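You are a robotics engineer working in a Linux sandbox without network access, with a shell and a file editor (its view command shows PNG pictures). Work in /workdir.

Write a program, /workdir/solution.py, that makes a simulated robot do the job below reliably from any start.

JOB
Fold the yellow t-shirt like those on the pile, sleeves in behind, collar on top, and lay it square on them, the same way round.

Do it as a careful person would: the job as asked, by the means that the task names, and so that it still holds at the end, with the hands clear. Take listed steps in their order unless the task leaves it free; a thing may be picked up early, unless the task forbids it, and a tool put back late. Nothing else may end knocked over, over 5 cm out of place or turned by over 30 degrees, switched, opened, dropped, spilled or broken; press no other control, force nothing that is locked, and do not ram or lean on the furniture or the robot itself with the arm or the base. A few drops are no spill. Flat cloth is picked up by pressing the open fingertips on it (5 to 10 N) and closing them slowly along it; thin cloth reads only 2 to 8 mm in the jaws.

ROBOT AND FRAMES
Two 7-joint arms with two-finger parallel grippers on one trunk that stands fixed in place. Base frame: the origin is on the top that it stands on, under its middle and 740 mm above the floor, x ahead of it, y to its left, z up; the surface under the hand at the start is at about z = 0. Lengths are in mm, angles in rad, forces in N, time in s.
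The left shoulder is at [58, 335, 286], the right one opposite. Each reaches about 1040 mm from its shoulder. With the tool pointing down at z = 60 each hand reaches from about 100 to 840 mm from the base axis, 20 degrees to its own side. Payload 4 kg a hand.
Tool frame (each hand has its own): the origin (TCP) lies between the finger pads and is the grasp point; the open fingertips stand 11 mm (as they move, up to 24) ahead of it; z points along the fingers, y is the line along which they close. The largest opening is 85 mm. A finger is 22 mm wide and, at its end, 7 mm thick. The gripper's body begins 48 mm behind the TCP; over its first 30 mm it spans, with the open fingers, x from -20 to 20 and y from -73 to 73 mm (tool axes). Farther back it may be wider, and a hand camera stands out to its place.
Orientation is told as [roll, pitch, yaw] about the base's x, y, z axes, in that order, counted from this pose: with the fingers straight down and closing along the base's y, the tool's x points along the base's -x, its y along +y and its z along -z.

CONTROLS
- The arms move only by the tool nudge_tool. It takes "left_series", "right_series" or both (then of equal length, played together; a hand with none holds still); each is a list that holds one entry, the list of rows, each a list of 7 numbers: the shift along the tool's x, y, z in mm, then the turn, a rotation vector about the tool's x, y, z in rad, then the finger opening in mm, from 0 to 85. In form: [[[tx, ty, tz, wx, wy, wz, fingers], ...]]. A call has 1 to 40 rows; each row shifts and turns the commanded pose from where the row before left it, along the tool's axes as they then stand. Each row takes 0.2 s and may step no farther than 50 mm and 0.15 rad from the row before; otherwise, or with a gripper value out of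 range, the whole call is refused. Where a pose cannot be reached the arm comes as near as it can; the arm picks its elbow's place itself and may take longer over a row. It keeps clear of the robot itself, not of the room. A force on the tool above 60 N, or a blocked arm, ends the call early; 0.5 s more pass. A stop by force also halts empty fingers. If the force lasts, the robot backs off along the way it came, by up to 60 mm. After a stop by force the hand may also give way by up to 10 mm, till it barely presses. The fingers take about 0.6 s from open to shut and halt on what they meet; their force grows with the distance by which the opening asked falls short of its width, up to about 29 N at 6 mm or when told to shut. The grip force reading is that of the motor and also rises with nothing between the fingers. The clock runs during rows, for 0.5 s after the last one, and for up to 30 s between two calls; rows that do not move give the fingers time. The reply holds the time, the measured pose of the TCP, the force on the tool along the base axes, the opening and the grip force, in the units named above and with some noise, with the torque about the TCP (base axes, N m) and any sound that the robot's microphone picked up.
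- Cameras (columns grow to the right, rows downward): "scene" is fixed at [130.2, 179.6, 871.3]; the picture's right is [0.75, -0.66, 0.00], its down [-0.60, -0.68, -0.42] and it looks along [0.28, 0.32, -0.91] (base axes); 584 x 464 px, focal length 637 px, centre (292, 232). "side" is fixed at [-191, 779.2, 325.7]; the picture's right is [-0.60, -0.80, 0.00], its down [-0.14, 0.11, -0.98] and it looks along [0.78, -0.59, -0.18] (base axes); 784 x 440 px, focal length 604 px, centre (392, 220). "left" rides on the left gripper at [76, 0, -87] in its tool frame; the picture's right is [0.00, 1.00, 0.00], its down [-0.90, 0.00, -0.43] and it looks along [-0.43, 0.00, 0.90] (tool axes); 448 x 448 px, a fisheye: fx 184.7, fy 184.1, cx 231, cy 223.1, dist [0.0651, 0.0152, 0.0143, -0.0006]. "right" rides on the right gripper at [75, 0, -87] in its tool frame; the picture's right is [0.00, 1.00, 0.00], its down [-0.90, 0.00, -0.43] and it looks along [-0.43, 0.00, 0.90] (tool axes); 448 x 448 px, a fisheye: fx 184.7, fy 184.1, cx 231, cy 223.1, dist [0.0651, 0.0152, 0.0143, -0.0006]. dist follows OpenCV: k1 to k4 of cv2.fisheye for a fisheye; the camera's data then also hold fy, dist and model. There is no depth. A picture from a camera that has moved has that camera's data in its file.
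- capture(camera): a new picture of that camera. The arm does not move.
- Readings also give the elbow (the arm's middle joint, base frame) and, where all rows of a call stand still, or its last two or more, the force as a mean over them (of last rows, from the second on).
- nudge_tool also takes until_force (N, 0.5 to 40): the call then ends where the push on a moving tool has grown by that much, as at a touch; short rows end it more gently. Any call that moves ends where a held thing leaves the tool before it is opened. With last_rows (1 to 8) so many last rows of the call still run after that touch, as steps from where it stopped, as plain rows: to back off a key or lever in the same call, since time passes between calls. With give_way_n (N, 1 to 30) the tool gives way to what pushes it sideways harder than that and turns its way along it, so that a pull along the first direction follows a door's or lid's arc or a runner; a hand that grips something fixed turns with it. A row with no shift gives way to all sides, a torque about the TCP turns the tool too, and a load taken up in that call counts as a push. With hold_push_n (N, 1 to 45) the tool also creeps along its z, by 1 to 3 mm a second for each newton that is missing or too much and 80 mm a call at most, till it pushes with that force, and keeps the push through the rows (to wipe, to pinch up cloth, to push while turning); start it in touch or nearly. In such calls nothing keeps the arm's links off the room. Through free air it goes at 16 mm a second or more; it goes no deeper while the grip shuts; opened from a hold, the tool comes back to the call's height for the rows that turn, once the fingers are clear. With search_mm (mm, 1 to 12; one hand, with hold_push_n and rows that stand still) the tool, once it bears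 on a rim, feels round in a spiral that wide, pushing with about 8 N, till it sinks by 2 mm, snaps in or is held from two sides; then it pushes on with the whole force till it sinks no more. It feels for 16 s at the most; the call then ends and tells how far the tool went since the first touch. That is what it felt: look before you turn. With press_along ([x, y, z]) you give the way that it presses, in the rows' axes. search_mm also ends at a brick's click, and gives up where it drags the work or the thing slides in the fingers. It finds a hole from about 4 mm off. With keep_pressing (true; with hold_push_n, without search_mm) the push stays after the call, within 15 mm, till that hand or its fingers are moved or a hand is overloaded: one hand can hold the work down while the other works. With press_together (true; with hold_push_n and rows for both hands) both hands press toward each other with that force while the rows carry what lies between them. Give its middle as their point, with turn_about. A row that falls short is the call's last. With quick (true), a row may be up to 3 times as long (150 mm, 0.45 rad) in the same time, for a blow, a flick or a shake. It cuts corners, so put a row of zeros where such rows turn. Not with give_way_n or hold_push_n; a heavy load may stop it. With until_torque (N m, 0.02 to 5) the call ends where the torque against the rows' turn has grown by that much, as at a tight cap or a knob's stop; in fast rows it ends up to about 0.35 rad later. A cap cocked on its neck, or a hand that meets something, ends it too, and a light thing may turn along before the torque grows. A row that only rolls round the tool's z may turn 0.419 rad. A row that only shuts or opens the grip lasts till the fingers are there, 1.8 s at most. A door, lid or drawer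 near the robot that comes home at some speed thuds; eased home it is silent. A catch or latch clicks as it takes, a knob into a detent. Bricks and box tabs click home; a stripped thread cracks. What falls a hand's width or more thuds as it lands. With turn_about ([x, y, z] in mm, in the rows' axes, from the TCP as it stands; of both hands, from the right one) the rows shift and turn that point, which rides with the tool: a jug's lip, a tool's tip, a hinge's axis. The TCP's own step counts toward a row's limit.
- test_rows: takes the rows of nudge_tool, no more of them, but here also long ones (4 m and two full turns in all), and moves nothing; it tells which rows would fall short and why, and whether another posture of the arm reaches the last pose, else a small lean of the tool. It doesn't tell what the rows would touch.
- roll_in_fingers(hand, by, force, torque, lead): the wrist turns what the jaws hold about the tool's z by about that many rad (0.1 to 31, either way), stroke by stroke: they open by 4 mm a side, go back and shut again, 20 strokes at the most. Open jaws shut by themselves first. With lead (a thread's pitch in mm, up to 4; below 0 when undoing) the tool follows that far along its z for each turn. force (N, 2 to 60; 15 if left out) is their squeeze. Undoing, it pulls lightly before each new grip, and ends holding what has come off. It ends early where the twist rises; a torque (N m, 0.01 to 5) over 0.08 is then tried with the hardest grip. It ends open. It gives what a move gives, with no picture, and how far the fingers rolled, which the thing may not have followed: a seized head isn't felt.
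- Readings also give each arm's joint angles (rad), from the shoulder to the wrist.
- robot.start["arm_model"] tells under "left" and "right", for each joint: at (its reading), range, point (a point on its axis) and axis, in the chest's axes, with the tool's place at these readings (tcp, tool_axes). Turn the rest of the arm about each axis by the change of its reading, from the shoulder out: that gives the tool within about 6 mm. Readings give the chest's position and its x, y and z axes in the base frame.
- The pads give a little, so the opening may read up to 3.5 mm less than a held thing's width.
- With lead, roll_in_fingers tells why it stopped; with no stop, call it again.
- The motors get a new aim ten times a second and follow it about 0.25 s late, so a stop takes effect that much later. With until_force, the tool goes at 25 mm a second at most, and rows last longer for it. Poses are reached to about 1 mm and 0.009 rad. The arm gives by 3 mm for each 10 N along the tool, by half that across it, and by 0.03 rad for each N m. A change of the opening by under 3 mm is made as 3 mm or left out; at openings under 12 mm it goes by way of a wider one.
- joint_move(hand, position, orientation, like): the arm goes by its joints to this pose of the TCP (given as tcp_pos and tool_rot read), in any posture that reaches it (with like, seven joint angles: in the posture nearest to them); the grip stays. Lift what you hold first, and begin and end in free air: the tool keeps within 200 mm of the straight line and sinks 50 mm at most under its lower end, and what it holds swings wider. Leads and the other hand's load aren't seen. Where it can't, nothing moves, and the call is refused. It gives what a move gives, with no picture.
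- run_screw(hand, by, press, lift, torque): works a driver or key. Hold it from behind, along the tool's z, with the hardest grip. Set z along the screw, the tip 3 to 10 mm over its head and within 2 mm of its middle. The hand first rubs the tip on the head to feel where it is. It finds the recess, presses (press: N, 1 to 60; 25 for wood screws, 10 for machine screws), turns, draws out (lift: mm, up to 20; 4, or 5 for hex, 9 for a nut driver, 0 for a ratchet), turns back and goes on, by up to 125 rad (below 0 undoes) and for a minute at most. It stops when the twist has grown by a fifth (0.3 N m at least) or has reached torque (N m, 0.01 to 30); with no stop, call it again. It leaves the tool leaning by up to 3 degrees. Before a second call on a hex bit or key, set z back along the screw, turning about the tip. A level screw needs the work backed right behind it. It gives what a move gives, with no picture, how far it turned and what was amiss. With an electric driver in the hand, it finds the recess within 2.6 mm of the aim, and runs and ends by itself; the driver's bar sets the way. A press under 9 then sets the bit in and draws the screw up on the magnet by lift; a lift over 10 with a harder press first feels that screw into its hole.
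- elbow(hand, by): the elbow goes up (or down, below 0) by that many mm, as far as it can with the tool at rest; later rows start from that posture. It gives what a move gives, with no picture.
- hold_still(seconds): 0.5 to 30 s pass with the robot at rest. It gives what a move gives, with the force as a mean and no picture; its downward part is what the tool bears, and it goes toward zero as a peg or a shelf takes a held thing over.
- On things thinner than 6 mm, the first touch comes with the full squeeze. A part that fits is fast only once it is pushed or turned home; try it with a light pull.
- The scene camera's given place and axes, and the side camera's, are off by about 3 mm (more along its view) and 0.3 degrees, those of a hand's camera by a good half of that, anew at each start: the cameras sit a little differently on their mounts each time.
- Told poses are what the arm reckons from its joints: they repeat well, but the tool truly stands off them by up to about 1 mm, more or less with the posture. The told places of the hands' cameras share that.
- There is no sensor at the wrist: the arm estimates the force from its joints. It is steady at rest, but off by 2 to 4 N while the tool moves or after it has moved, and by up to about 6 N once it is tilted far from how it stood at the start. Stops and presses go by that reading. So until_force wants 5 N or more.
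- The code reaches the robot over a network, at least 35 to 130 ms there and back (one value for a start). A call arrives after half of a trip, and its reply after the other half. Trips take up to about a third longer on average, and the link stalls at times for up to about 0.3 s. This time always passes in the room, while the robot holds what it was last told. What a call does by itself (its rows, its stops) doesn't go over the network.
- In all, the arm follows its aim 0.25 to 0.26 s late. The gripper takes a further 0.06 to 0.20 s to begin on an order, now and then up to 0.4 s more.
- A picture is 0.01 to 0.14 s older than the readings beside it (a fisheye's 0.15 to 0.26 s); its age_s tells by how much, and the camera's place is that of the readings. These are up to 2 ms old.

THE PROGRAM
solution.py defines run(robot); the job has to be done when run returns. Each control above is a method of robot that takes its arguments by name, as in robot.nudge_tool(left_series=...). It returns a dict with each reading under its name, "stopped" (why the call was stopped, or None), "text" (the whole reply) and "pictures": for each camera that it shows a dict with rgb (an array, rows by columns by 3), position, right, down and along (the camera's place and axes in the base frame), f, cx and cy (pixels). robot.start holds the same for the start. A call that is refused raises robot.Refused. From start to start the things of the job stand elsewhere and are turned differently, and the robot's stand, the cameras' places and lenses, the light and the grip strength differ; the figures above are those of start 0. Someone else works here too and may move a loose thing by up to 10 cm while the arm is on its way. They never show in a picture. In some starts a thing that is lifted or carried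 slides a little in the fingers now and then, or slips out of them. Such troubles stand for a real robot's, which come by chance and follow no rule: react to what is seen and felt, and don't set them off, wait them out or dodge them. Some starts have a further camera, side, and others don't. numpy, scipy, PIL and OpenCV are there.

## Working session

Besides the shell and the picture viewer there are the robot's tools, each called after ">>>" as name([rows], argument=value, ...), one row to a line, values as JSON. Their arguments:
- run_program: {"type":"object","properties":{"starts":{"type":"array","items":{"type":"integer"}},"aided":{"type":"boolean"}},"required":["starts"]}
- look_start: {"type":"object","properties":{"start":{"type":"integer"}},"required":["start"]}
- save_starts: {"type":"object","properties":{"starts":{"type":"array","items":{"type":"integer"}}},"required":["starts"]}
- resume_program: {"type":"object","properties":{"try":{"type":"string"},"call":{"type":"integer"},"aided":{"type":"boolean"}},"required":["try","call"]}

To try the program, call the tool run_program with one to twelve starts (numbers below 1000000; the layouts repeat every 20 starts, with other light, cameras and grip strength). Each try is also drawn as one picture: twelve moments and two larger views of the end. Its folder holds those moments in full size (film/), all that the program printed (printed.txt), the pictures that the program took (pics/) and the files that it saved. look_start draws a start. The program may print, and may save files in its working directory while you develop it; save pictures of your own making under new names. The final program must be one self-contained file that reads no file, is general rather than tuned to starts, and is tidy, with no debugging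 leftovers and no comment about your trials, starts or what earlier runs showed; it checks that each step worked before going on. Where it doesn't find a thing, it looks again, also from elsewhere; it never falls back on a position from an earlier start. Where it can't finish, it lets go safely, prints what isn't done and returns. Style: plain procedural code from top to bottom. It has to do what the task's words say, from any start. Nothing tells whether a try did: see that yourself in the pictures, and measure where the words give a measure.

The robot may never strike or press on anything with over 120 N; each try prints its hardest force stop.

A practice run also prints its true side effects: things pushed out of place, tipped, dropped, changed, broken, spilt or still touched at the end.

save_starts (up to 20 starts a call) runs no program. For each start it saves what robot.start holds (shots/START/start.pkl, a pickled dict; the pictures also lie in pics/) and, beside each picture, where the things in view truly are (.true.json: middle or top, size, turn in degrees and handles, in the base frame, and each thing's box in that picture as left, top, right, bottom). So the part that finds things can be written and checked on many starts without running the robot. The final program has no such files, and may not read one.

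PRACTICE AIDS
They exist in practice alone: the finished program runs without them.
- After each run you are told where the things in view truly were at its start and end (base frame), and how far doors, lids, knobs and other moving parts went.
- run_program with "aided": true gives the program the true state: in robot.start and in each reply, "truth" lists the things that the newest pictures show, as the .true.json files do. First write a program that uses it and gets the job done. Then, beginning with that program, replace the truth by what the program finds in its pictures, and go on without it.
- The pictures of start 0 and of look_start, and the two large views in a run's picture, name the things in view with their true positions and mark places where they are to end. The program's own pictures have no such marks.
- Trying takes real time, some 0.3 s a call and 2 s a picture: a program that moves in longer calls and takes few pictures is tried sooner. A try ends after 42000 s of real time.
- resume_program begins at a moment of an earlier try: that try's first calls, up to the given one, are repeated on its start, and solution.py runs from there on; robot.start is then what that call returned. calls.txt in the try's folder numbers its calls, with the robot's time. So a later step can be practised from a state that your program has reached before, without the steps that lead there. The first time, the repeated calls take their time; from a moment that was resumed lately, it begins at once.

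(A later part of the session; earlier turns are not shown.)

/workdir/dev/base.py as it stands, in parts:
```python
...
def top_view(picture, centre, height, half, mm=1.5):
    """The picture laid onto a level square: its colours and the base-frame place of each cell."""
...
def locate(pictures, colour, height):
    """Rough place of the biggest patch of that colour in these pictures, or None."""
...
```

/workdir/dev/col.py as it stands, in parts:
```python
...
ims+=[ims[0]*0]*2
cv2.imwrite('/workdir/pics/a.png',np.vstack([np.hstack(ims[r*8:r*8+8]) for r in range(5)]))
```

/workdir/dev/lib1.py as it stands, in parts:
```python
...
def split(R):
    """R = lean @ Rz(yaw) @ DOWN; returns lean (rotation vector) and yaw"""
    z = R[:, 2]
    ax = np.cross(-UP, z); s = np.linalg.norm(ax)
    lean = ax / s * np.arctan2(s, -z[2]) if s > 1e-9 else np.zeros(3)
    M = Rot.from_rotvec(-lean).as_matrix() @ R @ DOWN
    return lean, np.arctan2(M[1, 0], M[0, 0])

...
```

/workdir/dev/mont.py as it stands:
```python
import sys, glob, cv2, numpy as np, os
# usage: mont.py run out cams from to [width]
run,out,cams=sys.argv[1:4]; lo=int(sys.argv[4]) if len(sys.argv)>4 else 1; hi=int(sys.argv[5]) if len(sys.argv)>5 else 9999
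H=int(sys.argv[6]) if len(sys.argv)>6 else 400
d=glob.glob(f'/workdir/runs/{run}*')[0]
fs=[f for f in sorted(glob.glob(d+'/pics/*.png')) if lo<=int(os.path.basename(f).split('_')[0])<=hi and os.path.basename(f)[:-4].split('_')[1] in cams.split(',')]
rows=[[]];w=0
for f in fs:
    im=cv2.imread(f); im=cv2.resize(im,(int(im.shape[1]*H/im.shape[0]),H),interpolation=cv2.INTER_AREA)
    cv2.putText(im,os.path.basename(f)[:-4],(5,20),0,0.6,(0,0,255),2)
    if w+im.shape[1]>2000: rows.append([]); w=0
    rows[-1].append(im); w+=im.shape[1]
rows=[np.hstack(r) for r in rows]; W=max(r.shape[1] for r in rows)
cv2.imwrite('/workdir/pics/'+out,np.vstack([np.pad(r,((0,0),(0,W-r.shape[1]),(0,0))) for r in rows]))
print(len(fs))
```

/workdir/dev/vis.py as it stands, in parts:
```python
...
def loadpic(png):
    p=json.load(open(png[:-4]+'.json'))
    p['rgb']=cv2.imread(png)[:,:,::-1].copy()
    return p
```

```bash
cd /workdir; ls runs; cut -c1-260 runs/005_start3/printed.txt
```

```text
002_start11
003_start11
004_start12
004_start13
004_start6
005_start0
005_start1
005_start3
005_start6
[0.0] run real 0 | l [375, -30, 250] y-3.14 l0.00 Fz0.0 w85.1 g0.2 q7=2.2 | r [428, -458, 235] y-3.14 l0.00 Fz0.0 w85.1 g0.0 q7=-2.4
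[3.9] move<look_at_pile<run real 2 | l [241, -19, 220] y-1.09 l0.00 Fz1.7 w85.1 g0.2 q7=0.0 | r [428, -458, 235] y-3.14 l0.00 Fz0.0 w85.1 g0.0 q7=-2.4
pile {'middle': array([273.8758557 , -82.98805414,  -0.        ]), 'up': array([-0.92350469, -0.38358712,  0.        ]), 'right': array([-0.38358712,  0.92350469,  0.        ]), 'width': np.float64(151.97693924032052), 'length': np.float64(163.86726028576214),
[9.1] move<look_at_shirt<run real 5 | l [329, 61, 300] y-0.79 l0.01 Fz1.5 w85.1 g0.0 q7=0.1 | r [421, -399, 288] y-0.19 l0.00 Fz-0.3 w85.1 g0.1 q7=0.1
shirt {'middle': array([ 497.18123141, -410.05494268,    0.        ]), 'up': array([-0.68072087, -0.7325429 , -0.        ]), 'right': array([-0.7325429 ,  0.68072087,  0.        ]), 'evenness': np.float32(0.9970444), 'hem': np.float64(-177.00885745269176), 'ne
shift [-32.  24.   0.]
[12.8] move<slide<run real 8 | l [329, 61, 301] y-0.79 l0.01 Fz1.2 w85.1 g0.0 q7=0.1 | r [428, -359, -6] y-0.64 l0.00 Fz-0.5 w85.1 g0.0 q7=-0.1
[14.8] slide<run real 15 | l [329, 61, 301] y-0.79 l0.00 Fz1.1 w85.1 g0.1 q7=0.1 | r [398, -337, -11] y-0.65 l0.00 Fz5.2 w85.1 g0.8 q7=-0.1
[15.8] move<slide<run real 18 | l [329, 61, 301] y-0.79 l0.00 Fz1.2 w85.1 g0.0 q7=0.1 | r [397, -336, 67] y-0.64 l0.00 Fz0.8 w85.1 g0.1 q7=-0.2
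[17.6] move<look_at_shirt<run real 19 | l [329, 61, 301] y-0.78 l0.00 Fz1.2 w85.1 g0.0 q7=0.0 | r [390, -376, 290] y-0.14 l0.00 Fz1.1 w85.1 g0.1 q7=0.0
shirt {'middle': array([ 466.24142904, -388.7326045 ,    0.        ]), 'up': array([-0.68454711, -0.72896863, -0.        ]), 'right': array([-0.72896863,  0.68454711,  0.        ]), 'evenness': np.float32(0.99581486), 'hem': np.float64(-175.96029961804464), 'n
shift None
spread 19.75237370938669 569.9999999999999 130.0 25.0
[23.0] move<turn_over<run real 22 | l [329, 61, 301] y-0.78 l0.00 Fz1.2 w85.1 g0.1 q7=0.0 | r [313, -436, 150] y-2.33 l0.01 Fz1.0 w36.5 g0.0 q7=-1.8
[26.0] move<turn_over<run real 24 | l [476, -176, 121] y-2.33 l0.01 Fz0.8 w36.5 g0.0 q7=1.4 | r [313, -435, 150] y-2.32 l0.01 Fz1.0 w36.5 g0.0 q7=-1.8
[27.6] move<pinch<turn_over real 27 | l [520, -215, 5] y-2.33 l0.00 Fz2.1 w36.5 g0.0 q7=1.4 | r [313, -436, 5] y-2.32 l0.01 Fz-0.2 w36.5 g0.1 q7=-1.2
[36.4] pinch<turn_over<run real 212 | l [521, -216, 2] y-2.32 l0.00 Fz7.6 w3.5 g37.0 q7=1.4 | r [314, -437, 2] y-2.32 l0.00 Fz7.5 w3.5 g9.6 q7=-1.1
[38.3] move<turn_over<run real 252 | l [477, -174, 145] y-2.27 l0.01 Fz0.4 w3.5 g37.8 q7=1.4 | r [283, -406, 148] y-2.27 l0.01 Fz-2.1 w3.5 g9.6 q7=-1.9
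# lifted [{'centre': [391.0, -323.0, 67.0], 'top_z': 160.0, 'own_corners': [[558.0, -222.0, 2.0], [474.0, -160.0, 111.0], [299.0, -367.0, 33.0], [452.0, -481.0, 3.0]], 'neck': [277.0, -432.0, 75.0]}]
[43.0] move<turn_over<run real 342 | l [161, -273, 301] y-1.22 l0.01 Fz1.2 w3.2 g38.2 q7=-0.2 | r [264, -557, 301] y-1.22 l0.00 Fz-1.0 w3.5 g9.2 q7=-0.7
# hang [{'centre': [218.0, -431.0, 207.0], 'top_z': 312.0, 'own_corners': [[153.0, -260.0, 102.0], [142.0, -270.0, 269.0], [235.0, -523.0, 187.0], [278.0, -492.0, 29.0]], 'neck': [270.0, -578.0, 226.0]}]
[47.8] move<turn_over<run real 441 | l [442, -167, 14] y-1.22 l0.50 Fz1.1 w3.2 g38.2 q7=0.6 | r [546, -454, 14] y-1.22 l0.50 Fz1.4 w3.5 g8.8 q7=-1.5
# laid [{'centre': [418.0, -356.0, 6.0], 'top_z': 24.0, 'own_corners': [[261.0, -220.0, 2.0], [404.0, -173.0, 14.0], [424.0, -452.0, 10.0], [289.0, -478.0, 1.0]], 'neck': [489.0, -498.0, 2.0]}]
[51.2] move<let_go<turn_over real 479 | l [423, -174, 120] y-1.22 l0.01 Fz1.2 w24.3 g0.1 q7=0.3 | r [526, -462, 119] y-1.22 l0.01 Fz-1.2 w24.3 g0.1 q7=-1.5
[53.9] move<look_at_shirt<run real 481 | l [328, 61, 301] y-0.78 l0.00 Fz1.6 w85.1 g0.1 q7=0.0 | r [307, -347, 289] y-0.07 l0.00 Fz-1.5 w85.1 g0.2 q7=-0.7
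# LOOK1 [{'centre': [418.0, -356.0, 5.0], 'top_z': 23.0, 'own_corners': [[261.0, -220.0, 2.0], [403.0, -173.0, 13.0], [424.0, -452.0, 10.0], [289.0, -478.0, 1.0]], 'neck': [489.0, -499.0, 2.0]}]
second side 209.9148444746106 272.53314834592805 244.2187672860532 350.04490263484547
[58.1] move<fold_side<run real 488 | l [329, 60, 300] y-0.78 l0.01 Fz1.7 w85.1 g0.0 q7=0.0 | r [288, -467, 150] y-1.22 l0.01 Fz-1.7 w32.3 g0.2 q7=-1.3
[60.5] move<fold_side<run real 490 | l [265, -235, 120] y-1.22 l0.01 Fz1.0 w32.0 g0.1 q7=0.0 | r [288, -467, 150] y-1.21 l0.00 Fz-1.3 w32.3 g0.0 q7=-1.3
[62.1] move<pinch<fold_side real 498 | l [265, -234, 5] y-1.22 l0.01 Fz3.0 w32.0 g0.1 q7=0.0 | r [289, -468, 4] y-1.22 l0.00 Fz0.8 w32.3 g0.1 q7=-1.9
[65.3] pinch<fold_side<run real 550 | l [278, -232, 2] y-1.22 l0.01 Fz6.5 w2.4 g36.9 q7=0.1 | r [301, -463, 3] y-1.22 l0.00 Fz8.2 w2.4 g27.2 q7=-1.9
# pinched [{'centre': [416.0, -355.0, 5.0], 'top_z': 23.0, 'own_corners': [[271.0, -218.0, 4.0], [399.0, -174.0, 14.0], [423.0, -451.0, 10.0], [305.0, -474.0, 4.0]], 'neck': [488.0, -497.0, 2.0]}]
[68.7] move<fold_side<run real 615 | l [344, -205, 18] y-1.22 l0.50 Fz0.2 w2.4 g38.5 q7=0.5 | r [478, -398, 21] y-1.22 l0.50 Fz0.4 w2.4 g27.4 q7=-1.7
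# folded [{'centre': [437.0, -347.0, 8.0], 'top_z': 39.0, 'own_corners': [[339.0, -190.0, 21.0], [400.0, -172.0, 14.0], [422.0, -451.0, 7.0], [481.0, -409.0, 22.0]], 'neck': [487.0, -497.0, 2.0]}]
[71.7] move<let_go<fold_side real 647 | l [324, -211, 123] y-1.22 l0.00 Fz1.0 w24.3 g0.0 q7=0.1 | r [459, -406, 125] y-1.23 l0.01 Fz-0.3 w24.3 g0.0 q7=-1.7
[74.5] move<look_at_shirt<run real 648 | l [329, 61, 300] y-0.78 l0.00 Fz0.3 w85.1 g0.0 q7=0.0 | r [358, -333, 289] y-0.01 l0.01 Fz-0.9 w84.8 g0.2 q7=-0.8
# LOOK2 [{'centre': [436.0, -347.0, 7.0], 'top_z': 35.0, 'own_corners': [[340.0, -193.0, 11.0], [400.0, -172.0, 14.0], [422.0, -451.0, 7.0], [482.0, -407.0, 12.0]], 'neck': [487.0, -497.0, 2.0]}]
strip {'middle': array([ 432.39849637, -331.57980481,    0.        ]), 'up': array([ 0.3644468 , -0.93122421,  0.        ]), 'right': array([-0.93122421, -0.3644468 ,  0.        ]), 'width': np.float64(153.13042941036622), 'low': np.float64(-164.22450240709495
[78.0] move<fold_hem<run real 652 | l [329, 61, 299] y-0.78 l0.00 Fz0.4 w85.1 g0.1 q7=0.0 | r [374, -185, 120] y0.37 l0.00 Fz0.2 w34.4 g0.0 q7=-0.9
[79.4] move<pinch<fold_hem real 654 | l [329, 61, 299] y-0.78 l0.00 Fz0.6 w85.1 g0.0 q7=0.0 | r [375, -186, 5] y0.38 l0.01 Fz0.8 w34.4 g0.1 q7=-1.2
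[82.6] pinch<fold_hem<run real 672 | l [329, 61, 299] y-0.78 l0.00 Fz0.5 w85.1 g0.1 q7=0.0 | r [380, -198, 2] y0.38 l0.00 Fz6.2 w1.9 g24.0 q7=-1.2
# hem pinched [{'centre': [435.0, -343.0, 7.0], 'top_z': 34.0, 'own_corners': [[348.0, -194.0, 23.0], [398.0, -175.0, 22.0], [420.0, -446.0, 7.0], [480.0, -403.0, 12.0]], 'neck': [485.0, -492.0, 2.0]}]
[85.2] move<fold_hem<run real 687 | l [329, 61, 299] y-0.78 l0.00 Fz0.5 w85.1 g0.0 q7=0.0 | r [433, -331, 125] y0.38 l0.23 Fz-0.3 w1.9 g23.8 q7=-0.3
# hem up [{'centre': [446.0, -371.0, 27.0], 'top_z': 141.0, 'own_corners': [[442.0, -394.0, 66.0], [455.0, -316.0, 135.0], [420.0, -446.0, 7.0], [480.0, -403.0, 12.0]], 'neck': [485.0, -492.0, 2.0]}]
[87.8] move<fold_hem<run real 729 | l [329, 61, 299] y-0.78 l0.00 Fz0.5 w85.1 g0.1 q7=0.0 | r [481, -461, 30] y0.37 l0.45 Fz-0.6 w1.9 g24.0 q7=0.1
# hem over [{'centre': [459.0, -403.0, 13.0], 'top_z': 46.0, 'own_corners': [[469.0, -465.0, 7.0], [514.0, -464.0, 11.0], [421.0, -447.0, 5.0], [485.0, -404.0, 13.0]], 'neck': [485.0, -493.0, 2.0]}]
[90.7] move<let_go<fold_hem real 765 | l [328, 61, 299] y-0.78 l0.00 Fz0.5 w85.1 g0.1 q7=0.0 | r [475, -443, 137] y0.36 l0.01 Fz0.6 w24.0 g0.1 q7=-0.2
[92.3] move<look_at_shirt<run real 767 | l [329, 61, 300] y-0.78 l0.00 Fz-0.2 w85.1 g0.0 q7=0.0 | r [388, -394, 289] y-0.19 l0.00 Fz-0.3 w85.1 g0.1 q7=-0.6
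# LOOK3 [{'centre': [458.0, -403.0, 12.0], 'top_z': 39.0, 'own_corners': [[468.0, -464.0, 7.0], [514.0, -463.0, 11.0], [420.0, -446.0, 5.0], [484.0, -404.0, 13.0]], 'neck': [485.0, -493.0, 2.0]}]
bundle {'middle': array([ 462.28405837, -405.88687224,    0.        ]), 'up': array([ 0.39479871, -0.91876764,  0.        ]), 'right': array([-0.91876764, -0.39479871,  0.        ]), 'width': np.float64(156.38958906495844), 'low': np.float64(-82.78255509104258
carry with right
[94.7] move<carry<run real 772 | l [329, 62, 300] y-0.79 l0.00 Fz0.6 w85.1 g0.0 q7=0.0 | r [388, -394, 289] y-0.19 l0.00 Fz-0.3 w85.1 g0.1 q7=-0.6
[97.2] move<carry<run real 774 | l [329, 62, 300] y-0.79 l0.00 Fz0.6 w85.1 g0.0 q7=0.0 | r [492, -475, 122] y0.41 l0.01 Fz0.1 w50.4 g0.0 q7=-0.1
[98.7] move<pinch<carry real 784 | l [329, 62, 300] y-0.79 l0.01 Fz0.5 w85.1 g0.1 q7=0.0 | r [492, -473, 5] y0.41 l0.01 Fz3.0 w50.4 g0.1 q7=-0.2
[101.9] pinch<carry<run real 856 | l [329, 62, 300] y-0.79 l0.00 Fz0.6 w85.1 g0.0 q7=0.0 | r [485, -456, 7] y0.41 l0.01 Fz7.9 w2.9 g37.7 q7=-0.3
# bundle pinched [{'centre': [462.0, -407.0, 12.0], 'top_z': 40.0, 'own_corners': [[471.0, -467.0, 3.0], [514.0, -466.0, 9.0], [424.0, -451.0, 5.0], [488.0, -410.0, 13.0]], 'neck': [487.0, -496.0, 2.0]}]
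[105.6] move<carry<run real 909 | l [329, 62, 300] y-0.79 l0.00 Fz0.6 w85.1 g0.1 q7=0.0 | r [441, -353, 198] y0.41 l0.01 Fz-0.5 w2.9 g37.6 q7=-0.4
# bundle hangs [{'centre': [455.0, -394.0, 58.0], 'top_z': 213.0, 'own_corners': [[480.0, -412.0, 165.0], [499.0, -409.0, 160.0], [422.0, -449.0, 6.0], [488.0, -408.0, 15.0]], 'neck': [486.0, -495.0, 2.0]}]
[109.2] move<carry<run real 931 | l [329, 62, 300] y-0.79 l0.00 Fz0.5 w85.1 g0.1 q7=0.0 | r [353, -53, 204] y1.95 l0.00 Fz-1.6 w2.9 g38.1 q7=0.3
    !! right hand out of reach, approached as far as the arm can: row 13 (row 13: the arm would meet the other arm; short by 3.0 mm and 0.017 rad)
# over pile [{'centre': [373.0, -117.0, 65.0], 'top_z': 217.0, 'own_corners': [[415.0, -51.0, 143.0], [402.0, -44.0, 134.0], [353.0, -188.0, 5.0], [406.0, -131.0, 16.0]], 'neck': [428.0, -212.0, 2.0]}]
[111.9] move<carry<run real 965 | l [328, 61, 300] y-0.79 l0.00 Fz0.3 w85.1 g0.0 q7=0.0 | r [235, -100, 89] y1.97 l0.00 Fz0.6 w2.9 g37.9 q7=-0.1
    !! right hand out of reach, approached as far as the arm can: row 9 (row 9: joint 1 at its end (1 is at the shoulder); short by 10.0 mm and 0.0 rad)
# on pile [{'centre': [345.0, -121.0, 40.0], 'top_z': 106.0, 'own_corners': [[295.0, -65.0, 94.0], [304.0, -50.0, 87.0], [354.0, -188.0, 5.0], [403.0, -127.0, 15.0]], 'neck': [431.0, -206.0, 2.0]}]
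[114.8] move<let_go<carry real 1000 | l [328, 61, 300] y-0.79 l0.00 Fz0.3 w85.1 g0.1 q7=0.0 | r [235, -100, 200] y1.96 l0.00 Fz-1.5 w50.4 g0.1 q7=0.1
[118.8] move<run real 1003 | l [328, 62, 300] y-0.79 l0.00 Fz0.9 w85.1 g0.1 q7=0.0 | r [286, -360, 254] y0.52 l0.00 Fz-0.5 w85.1 g0.0 q7=-0.6
    !! the right forearm leant on something, up to 70 N
    !! hardest press of base, trunk or arm so far: 70 N
    !! stops so far: 1
    !! stopped in row 13 (right hand): the arm was blocked (forearm on something outside); the commanded pose is now the measured one
[121.1] move<run real 1005 | l [240, -16, 219] y-1.10 l0.00 Fz1.9 w85.1 g0.1 q7=0.0 | r [286, -360, 254] y0.52 l0.00 Fz-0.2 w85.1 g0.1 q7=-0.6
    !! hardest press of base, trunk or arm so far: 70 N
    !! stops so far: 1
# END [{'centre': [345.0, -119.0, 35.0], 'top_z': 97.0, 'own_corners': [[288.0, -57.0, 74.0], [297.0, -42.0, 68.0], [354.0, -188.0, 5.0], [403.0, -127.0, 15.0]], 'neck': [431.0, -206.0, 2.0]}]
```

View /workdir/runs/005_start3/film.png

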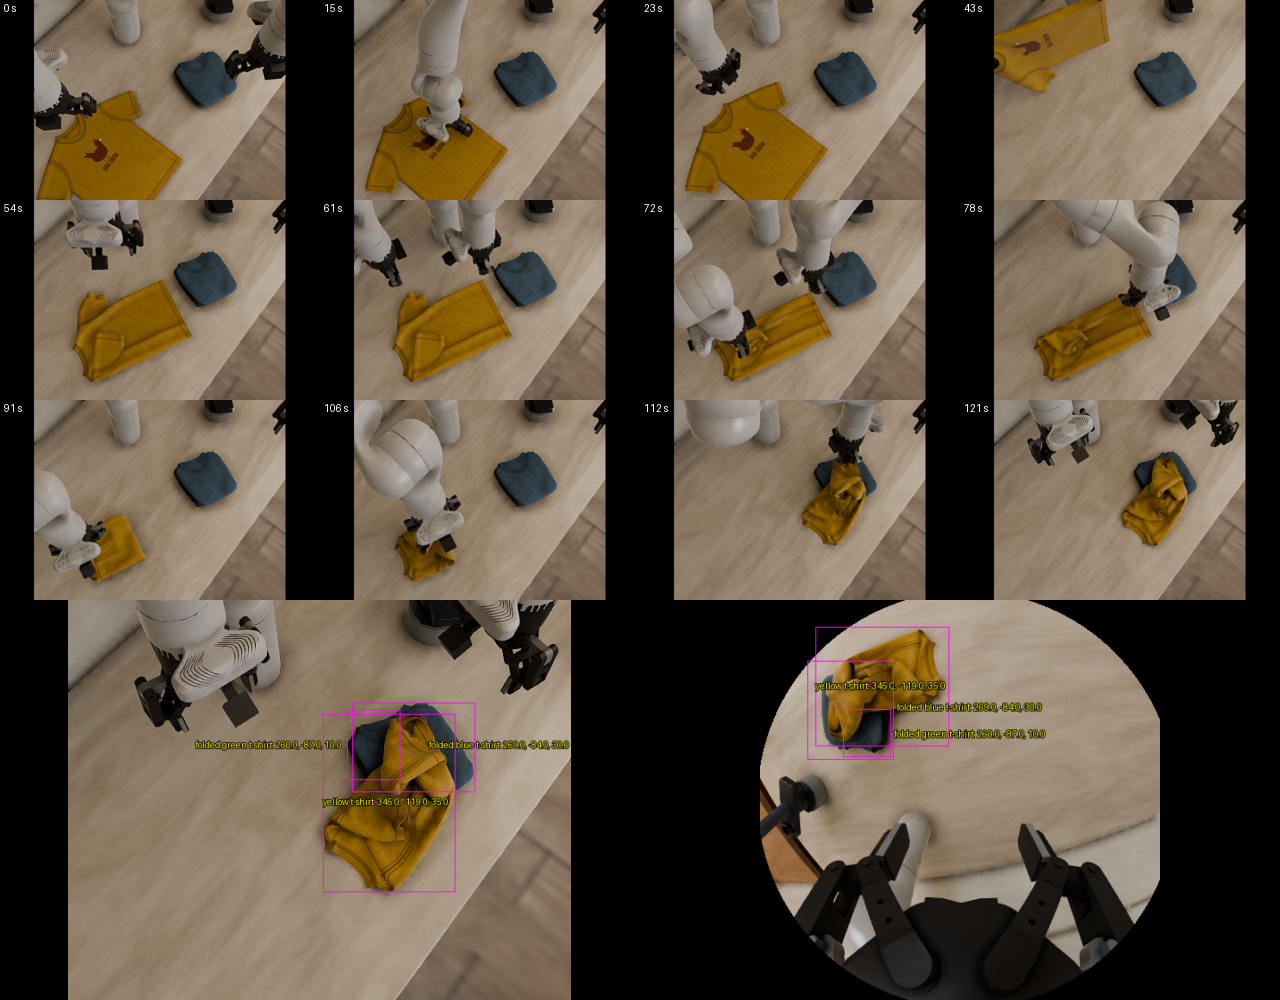

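```bash
cd /workdir; ls runs/005_start3/pics | grep png | tr '\n' ' '; ls runs/005_start0/pics | grep png | tr '\n' ' '; cut -c1-330 runs/005_start0/printed.txt | grep -v '^\[' | head -60
```

```text
000_left.png 000_right.png 000_scene.png 000_side.png 002_left.png 006_right.png 013_right.png 021_side.png 022_left.png 023_right.png 026_side.png 027_left.png 028_right.png 030_side.png 031_left.png 033_right.png 038_right.png 039_side.png 040_left.png 041_right.png 047_side.png 048_left.png 050_right.png 052_side.png 053_left.png 054_right.png 059_right.png 060_side.png 061_left.png 062_right.png 067_side.png 068_left.png 069_right.png 072_side.png 073_left.png 074_right.png 076_side.png 077_left.png 078_right.png 083_right.png 084_side.png 085_left.png 086_right.png 092_side.png 093_left.png 094_right.png 097_side.png 098_left.png 099_right.png 101_side.png 102_left.png 103_right.png 106_side.png 107_left.png 108_right.png 113_side.png 114_left.png 115_right.png 000_left.png 000_right.png 000_scene.png 000_side.png 002_right.png 006_left.png 014_left.png 023_side.png 024_left.png 025_right.png 028_side.png 029_left.png 030_right.png 032_side.png 033_left.png 034_right.png 040_left.png 041_side.png 042_left.png 043_right.png 050_side.png 051_left.png 052_right.png 054_side.png 055_left.png 056_right.png 062_left.png 063_side.png 064_left.png 065_right.png 070_side.png 071_left.png 072_right.png 074_side.png 075_left.png 076_right.png 079_side.png 080_left.png 081_right.png 086_left.png 087_side.png 088_left.png 089_right.png 095_side.png 096_left.png 097_right.png 100_side.png 101_left.png 102_right.png 104_side.png 105_left.png 106_right.png 109_side.png 110_left.png 111_right.png 115_side.png 116_left.png 117_right.png pile {'middle': array([144.40508029, 191.41101026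,  -0.        ]), 'up': array([ 0.64644599, -0.76295975,  0.        ]), 'right': array([-0.76295975, -0.64644599,  0.        ]), 'width': np.float64(152.02718879758604), 'length': np.float64(162.99813371579904), 'dent': np.float64(6.1666691142796)}
shirt {'middle': array([485.07573499, 412.50703474,   0.        ]), 'up': array([ 0.78043041, -0.62524266, -0.        ]), 'right': array([-0.62524266, -0.78043041,  0.        ]), 'evenness': np.float32(0.9969548), 'hem': np.float64(-177.38433912385034), 'neck': np.float64(163.70775243766315), 'half': np.float64(133.0281909952773
shift [  8. -88.   0.]
shirt {'middle': array([494.26858139, 326.25956826,   0.        ]), 'up': array([ 0.77714596, -0.62932039, -0.        ]), 'right': array([-0.62932039, -0.77714596,  0.        ]), 'evenness': np.float32(0.9960959), 'hem': np.float64(-176.9204129903957), 'neck': np.float64(163.23598131794083), 'half': np.float64(132.7465625070747)
shift None
spread 7.59489581525348 579.9999999999999 150.0 20.0
# lifted [{'centre': [431.0, 243.0, 70.0], 'top_z': 159.0, 'own_corners': [[336.0, 408.0, 2.0], [274.0, 340.0, 112.0], [469.0, 157.0, 29.0], [590.0, 288.0, 3.0]], 'neck': [530.0, 119.0, 82.0]}]
# hang [{'centre': [239.0, 416.0, 212.0], 'top_z': 315.0, 'own_corners': [[301.0, 582.0, 104.0], [303.0, 588.0, 263.0], [185.0, 346.0, 186.0], [214.0, 330.0, 35.0]], 'neck': [160.0, 285.0, 243.0]}]
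# laid [{'centre': [435.0, 323.0, 5.0], 'top_z': 26.0, 'own_corners': [[414.0, 526.0, 2.0], [549.0, 471.0, 12.0], [367.0, 259.0, 10.0], [247.0, 324.0, 4.0]], 'neck': [394.0, 168.0, 2.0]}]
# LOOK1 [{'centre': [435.0, 323.0, 5.0], 'top_z': 22.0, 'own_corners': [[414.0, 526.0, 2.0], [550.0, 470.0, 14.0], [367.0, 259.0, 10.0], [247.0, 324.0, 4.0]], 'neck': [394.0, 168.0, 2.0]}]
second side 209.94132523793124 277.8694114738599 240.58910165499475 345.9306132181848
# pinched [{'centre': [433.0, 326.0, 5.0], 'top_z': 21.0, 'own_corners': [[428.0, 523.0, 6.0], [547.0, 473.0, 14.0], [364.0, 263.0, 10.0], [265.0, 318.0, 3.0]], 'neck': [391.0, 172.0, 2.0]}]
    !! right hand out of reach, approached as far as the arm can: row 11 (row 11: joint 4 at its end (1 is at the shoulder); short by 12.0 mm and 0.017 rad)
# folded [{'centre': [453.0, 317.0, 10.0], 'top_z': 55.0, 'own_corners': [[492.0, 493.0, 29.0], [548.0, 472.0, 14.0], [365.0, 264.0, 9.0], [440.0, 234.0, 47.0]], 'neck': [391.0, 172.0, 2.0]}]
    !! right hand out of reach, approached as far as the arm can: row 4 (row 4: joint 4 at its end (1 is at the shoulder); short by 12.0 mm and 0.0 rad)
# LOOK2 [{'centre': [453.0, 318.0, 7.0], 'top_z': 28.0, 'own_corners': [[494.0, 492.0, 11.0], [548.0, 472.0, 14.0], [365.0, 263.0, 9.0], [454.0, 238.0, 16.0]], 'neck': [391.0, 172.0, 2.0]}]
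strip {'middle': array([466.04968542, 328.55020546,   0.        ]), 'up': array([-0.38953808, -0.92101036,  0.        ]), 'right': array([-0.92101036,  0.38953808,  0.        ]), 'width': np.float64(145.79036510313102), 'low': np.float64(-162.64280928978934), 'high': np.float64(166.69397789134888), 'top': np.float64(178.90928464
# hem pinched [{'centre': [455.0, 322.0, 7.0], 'top_z': 28.0, 'own_corners': [[501.0, 490.0, 16.0], [540.0, 472.0, 18.0], [367.0, 268.0, 9.0], [456.0, 243.0, 16.0]], 'neck': [393.0, 177.0, 2.0]}]
# hem up [{'centre': [447.0, 302.0, 26.0], 'top_z': 140.0, 'own_corners': [[467.0, 361.0, 115.0], [483.0, 353.0, 118.0], [367.0, 268.0, 9.0], [456.0, 243.0, 16.0]], 'neck': [393.0, 177.0, 2.0]}]
# hem over [{'centre': [435.0, 270.0, 16.0], 'top_z': 66.0, 'own_corners': [[423.0, 248.0, 23.0], [430.0, 219.0, 41.0], [366.0, 268.0, 8.0], [456.0, 242.0, 16.0]], 'neck': [393.0, 176.0, 2.0]}]
# LOOK3 [{'centre': [435.0, 270.0, 15.0], 'top_z': 65.0, 'own_corners': [[428.0, 249.0, 20.0], [429.0, 215.0, 28.0], [366.0, 268.0, 8.0], [456.0, 243.0, 15.0]], 'neck': [393.0, 176.0, 2.0]}]
bundle {'middle': array([437.70251917, 262.66017018,   0.        ]), 'up': array([-0.44043042, -0.89778675,  0.        ]), 'right': array([-0.89778675,  0.44043042,  0.        ]), 'width': np.float64(140.83755515911446), 'low': np.float64(-105.48464052240891), 'high': np.float64(90.43297139218431), 'top': np.float64(102.20374169
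carry with right
# bundle pinched [{'centre': [435.0, 269.0, 14.0], 'top_z': 62.0, 'own_corners': [[429.0, 247.0, 16.0], [428.0, 214.0, 15.0], [367.0, 268.0, 8.0], [456.0, 242.0, 15.0]], 'neck': [393.0, 178.0, 2.0]}]
    !! right hand out of reach, approached as far as the arm can: row 7 (row 7: joint 4 at its end (1 is at the shoulder); short by 19.0 mm and 0.0 rad)
# bundle hangs [{'centre': [437.0, 281.0, 25.0], 'top_z': 137.0, 'own_corners': [[455.0, 290.0, 86.0], [451.0, 260.0, 93.0], [366.0, 268.0, 8.0], [457.0, 243.0, 16.0]], 'neck': [393.0, 177.0, 2.0]}]
    !! right hand out of reach, approached as far as the arm can: row 22 (row 22: the arm would meet the other arm; short by 3.0 mm and 0.035 rad)
# over pile [{'centre': [290.0, 250.0, 42.0], 'top_z': 208.0, 'own_corners': [[198.0, 295.0, 108.0], [198.0, 311.0, 68.0], [305.0, 175.0, 8.0], [350.0, 253.0, 19.0]], 'neck': [400.0, 184.0, 2.0]}]
    !! right hand out of reach, approached as far as the arm can: row 1 (row 1: the arm would meet the other arm; short by 9.0 mm and 0.122 rad)
# on pile [{'centre': [290.0, 250.0, 42.0], 'top_z': 208.0, 'own_corners': [[198.0, 295.0, 107.0], [197.0, 312.0, 68.0], [305.0, 175.0, 8.0], [350.0, 253.0, 19.0]], 'neck': [400.0, 184.0, 2.0]}]
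    !! right hand out of reach, approached as far as the arm can: row 7 (row 7: the arm would meet the other arm; short by 23.0 mm and 0.0 rad)
# END [{'centre': [285.0, 256.0, 16.0], 'top_z': 76.0, 'own_corners': [[154.0, 279.0, 42.0], [223.0, 333.0, 8.0], [305.0, 175.0, 7.0], [349.0, 255.0, 16.0]], 'neck': [400.0, 184.0, 2.0]}]
```

View /workdir/runs/005_start0/film.png

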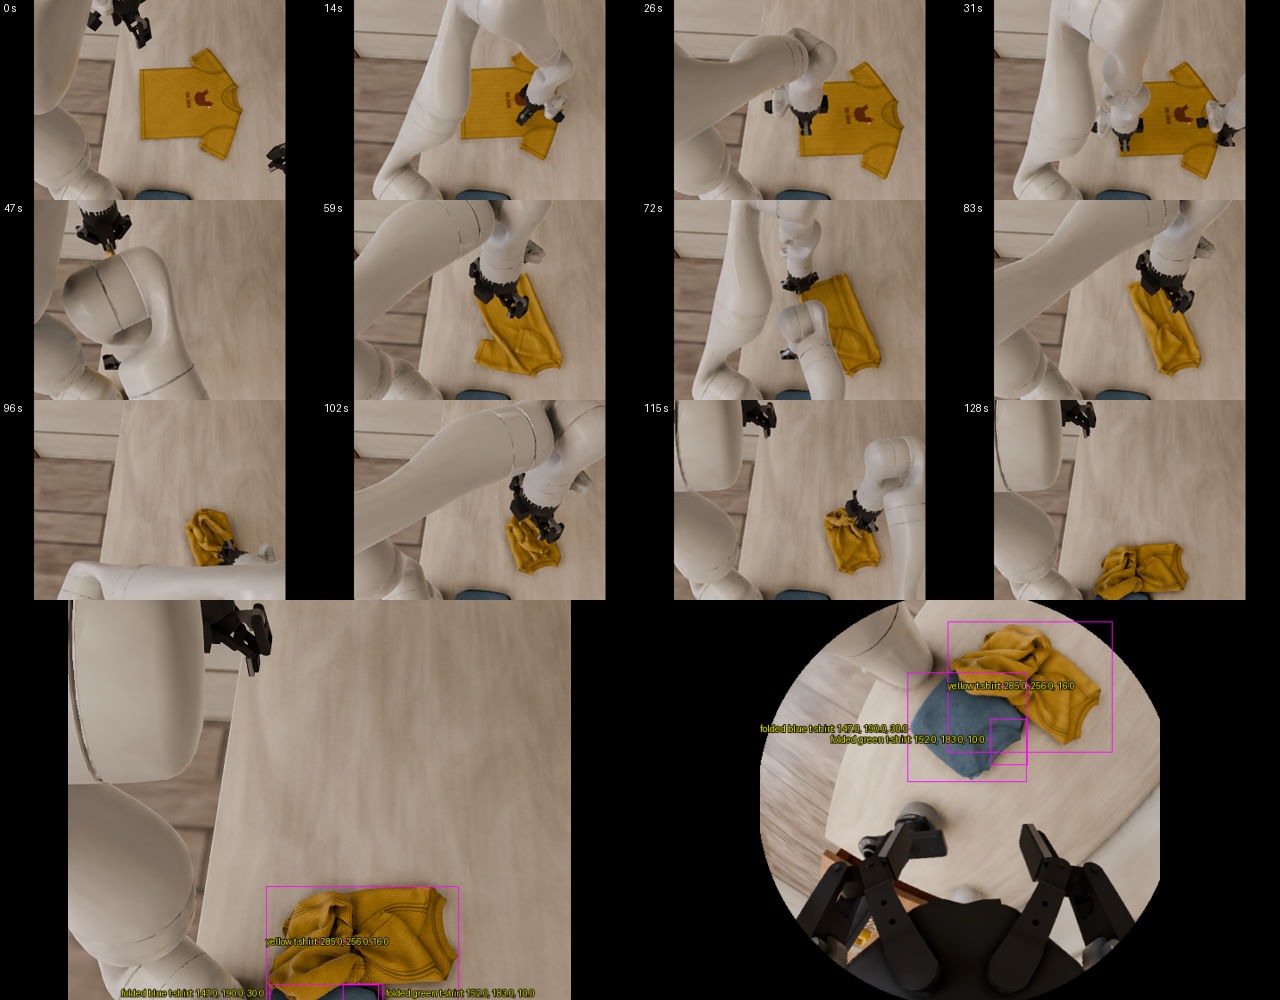

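```bash
cd /workdir; cat > dev/looks.py <<'E'
import sys, glob, json, cv2, numpy as np, os
sys.path.insert(0,'/workdir/dev')
import importlib.util
spec=importlib.util.spec_from_file_location('b','/workdir/dev/base.py'); b=importlib.util.module_from_spec(spec); spec.loader.exec_module(b)
from vis import loadpic
# usage: looks.py out half run:pic ...
out=sys.argv[1]; half=float(sys.argv[2]); ims=[]
for a in sys.argv[3:]:
    run,n=a.split(':')
    f=glob.glob(f'/workdir/runs/{run}/pics/{int(n):03d}_*.png')[0]
    p=loadpic(f)
    c=b.locate([p],b.yellow_cells,5)
    if c is None: c=b.locate([p],b.blue_cells,35)
    rgb,pl=b.top_view(p,c,8,half,half/240)
    im=np.clip(rgb[::-1,:,::-1]*1.3,0,255).astype(np.uint8).copy()
    cv2.putText(im,a,(5,20),0,0.6,(0,0,255),2); ims.append(im[:480,:480])
while len(ims)%4 and len(ims)>4: ims.append(ims[0]*0)
cv2.imwrite('/workdir/pics/'+out,np.vstack([np.hstack(ims[i:i+4]) for i in range(0,len(ims),4)]))
E
for s in 1 6; do ls runs/005_start$s/pics | grep png | tr '\n' ' '; echo; done
python3 dev/looks.py l.png 240 005_start3:13 005_start3:38 005_start3:59 005_start3:83 005_start0:14 005_start0:40 005_start0:62 005_start0:86
```

```text
000_left.png 000_right.png 000_scene.png 000_side.png 002_right.png 006_left.png 013_left.png 021_side.png 022_left.png 023_right.png 026_side.png 027_left.png 028_right.png 031_side.png 032_left.png 033_right.png 038_left.png 039_side.png 040_left.png 041_right.png 048_side.png 049_left.png 050_right.png 052_side.png 053_left.png 054_right.png 059_left.png 060_side.png 061_left.png 062_right.png 067_side.png 068_left.png 069_right.png 072_side.png 073_left.png 074_right.png 076_side.png 077_left.png 078_right.png 083_left.png 084_side.png 085_left.png 086_right.png 093_side.png 094_left.png 095_right.png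 097_side.png 098_left.png 099_right.png 102_side.png 103_left.png 104_right.png 106_side.png 107_left.png 108_right.png 113_side.png 114_left.png 115_right.png 
000_left.png 000_right.png 000_scene.png 000_side.png 002_left.png 006_right.png 014_side.png 015_left.png 016_right.png 019_side.png 020_left.png 021_right.png 023_side.png 024_left.png 025_right.png 030_right.png 031_side.png 032_left.png 033_right.png 040_side.png 041_left.png 042_right.png 044_side.png 045_left.png 046_right.png 051_right.png 052_side.png 053_left.png 054_right.png 059_side.png 060_left.png 061_right.png 064_side.png 065_left.png 066_right.png 068_side.png 069_left.png 070_right.png 075_right.png 076_side.png 077_left.png 078_right.png 084_side.png 085_left.png 086_right.png 089_side.png 090_left.png 091_right.png 093_side.png 094_left.png 095_right.png 097_side.png 098_left.png 099_right.png 105_side.png 106_left.png 107_right.png 
```

View /workdir/pics/l.png

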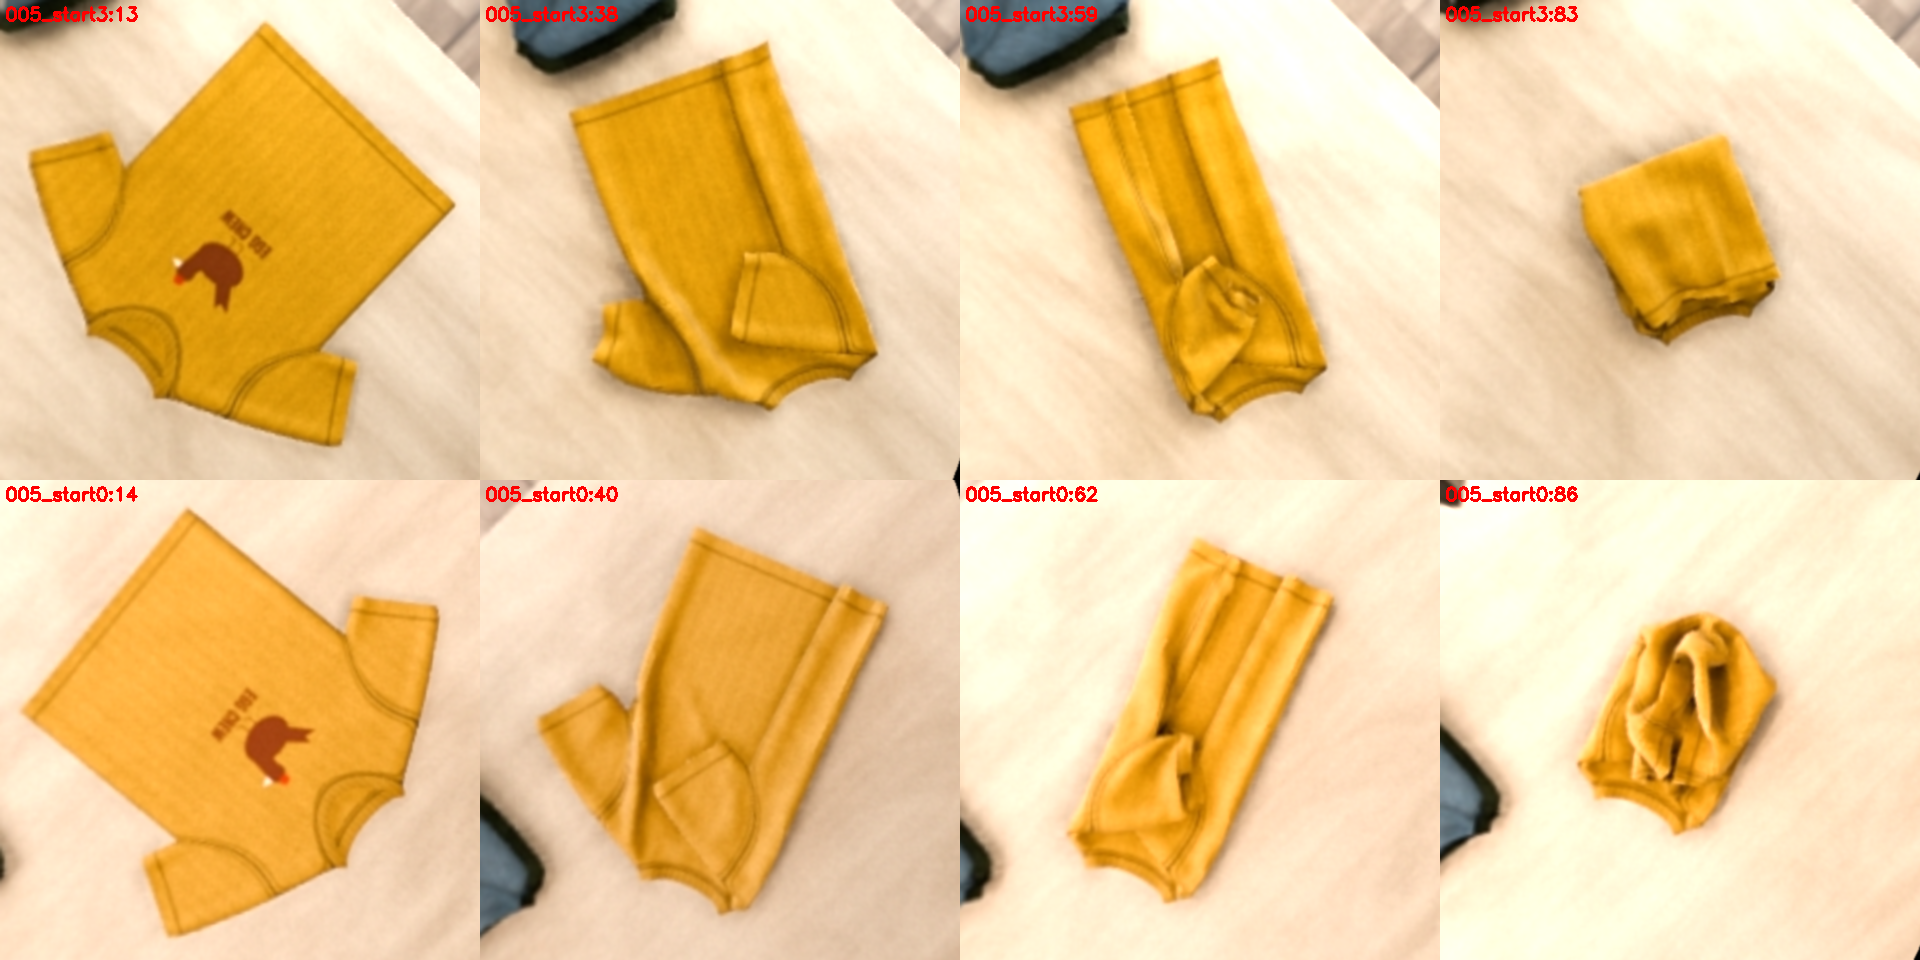

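```bash
cd /workdir; python3 dev/looks.py l.png 240 005_start1:13 005_start1:38 005_start1:59 005_start1:83 005_start6:6 005_start6:30 005_start6:51 005_start6:75; python3 dev/mont.py 005_start3 m.png side 20 115 360
```

```text
16
```

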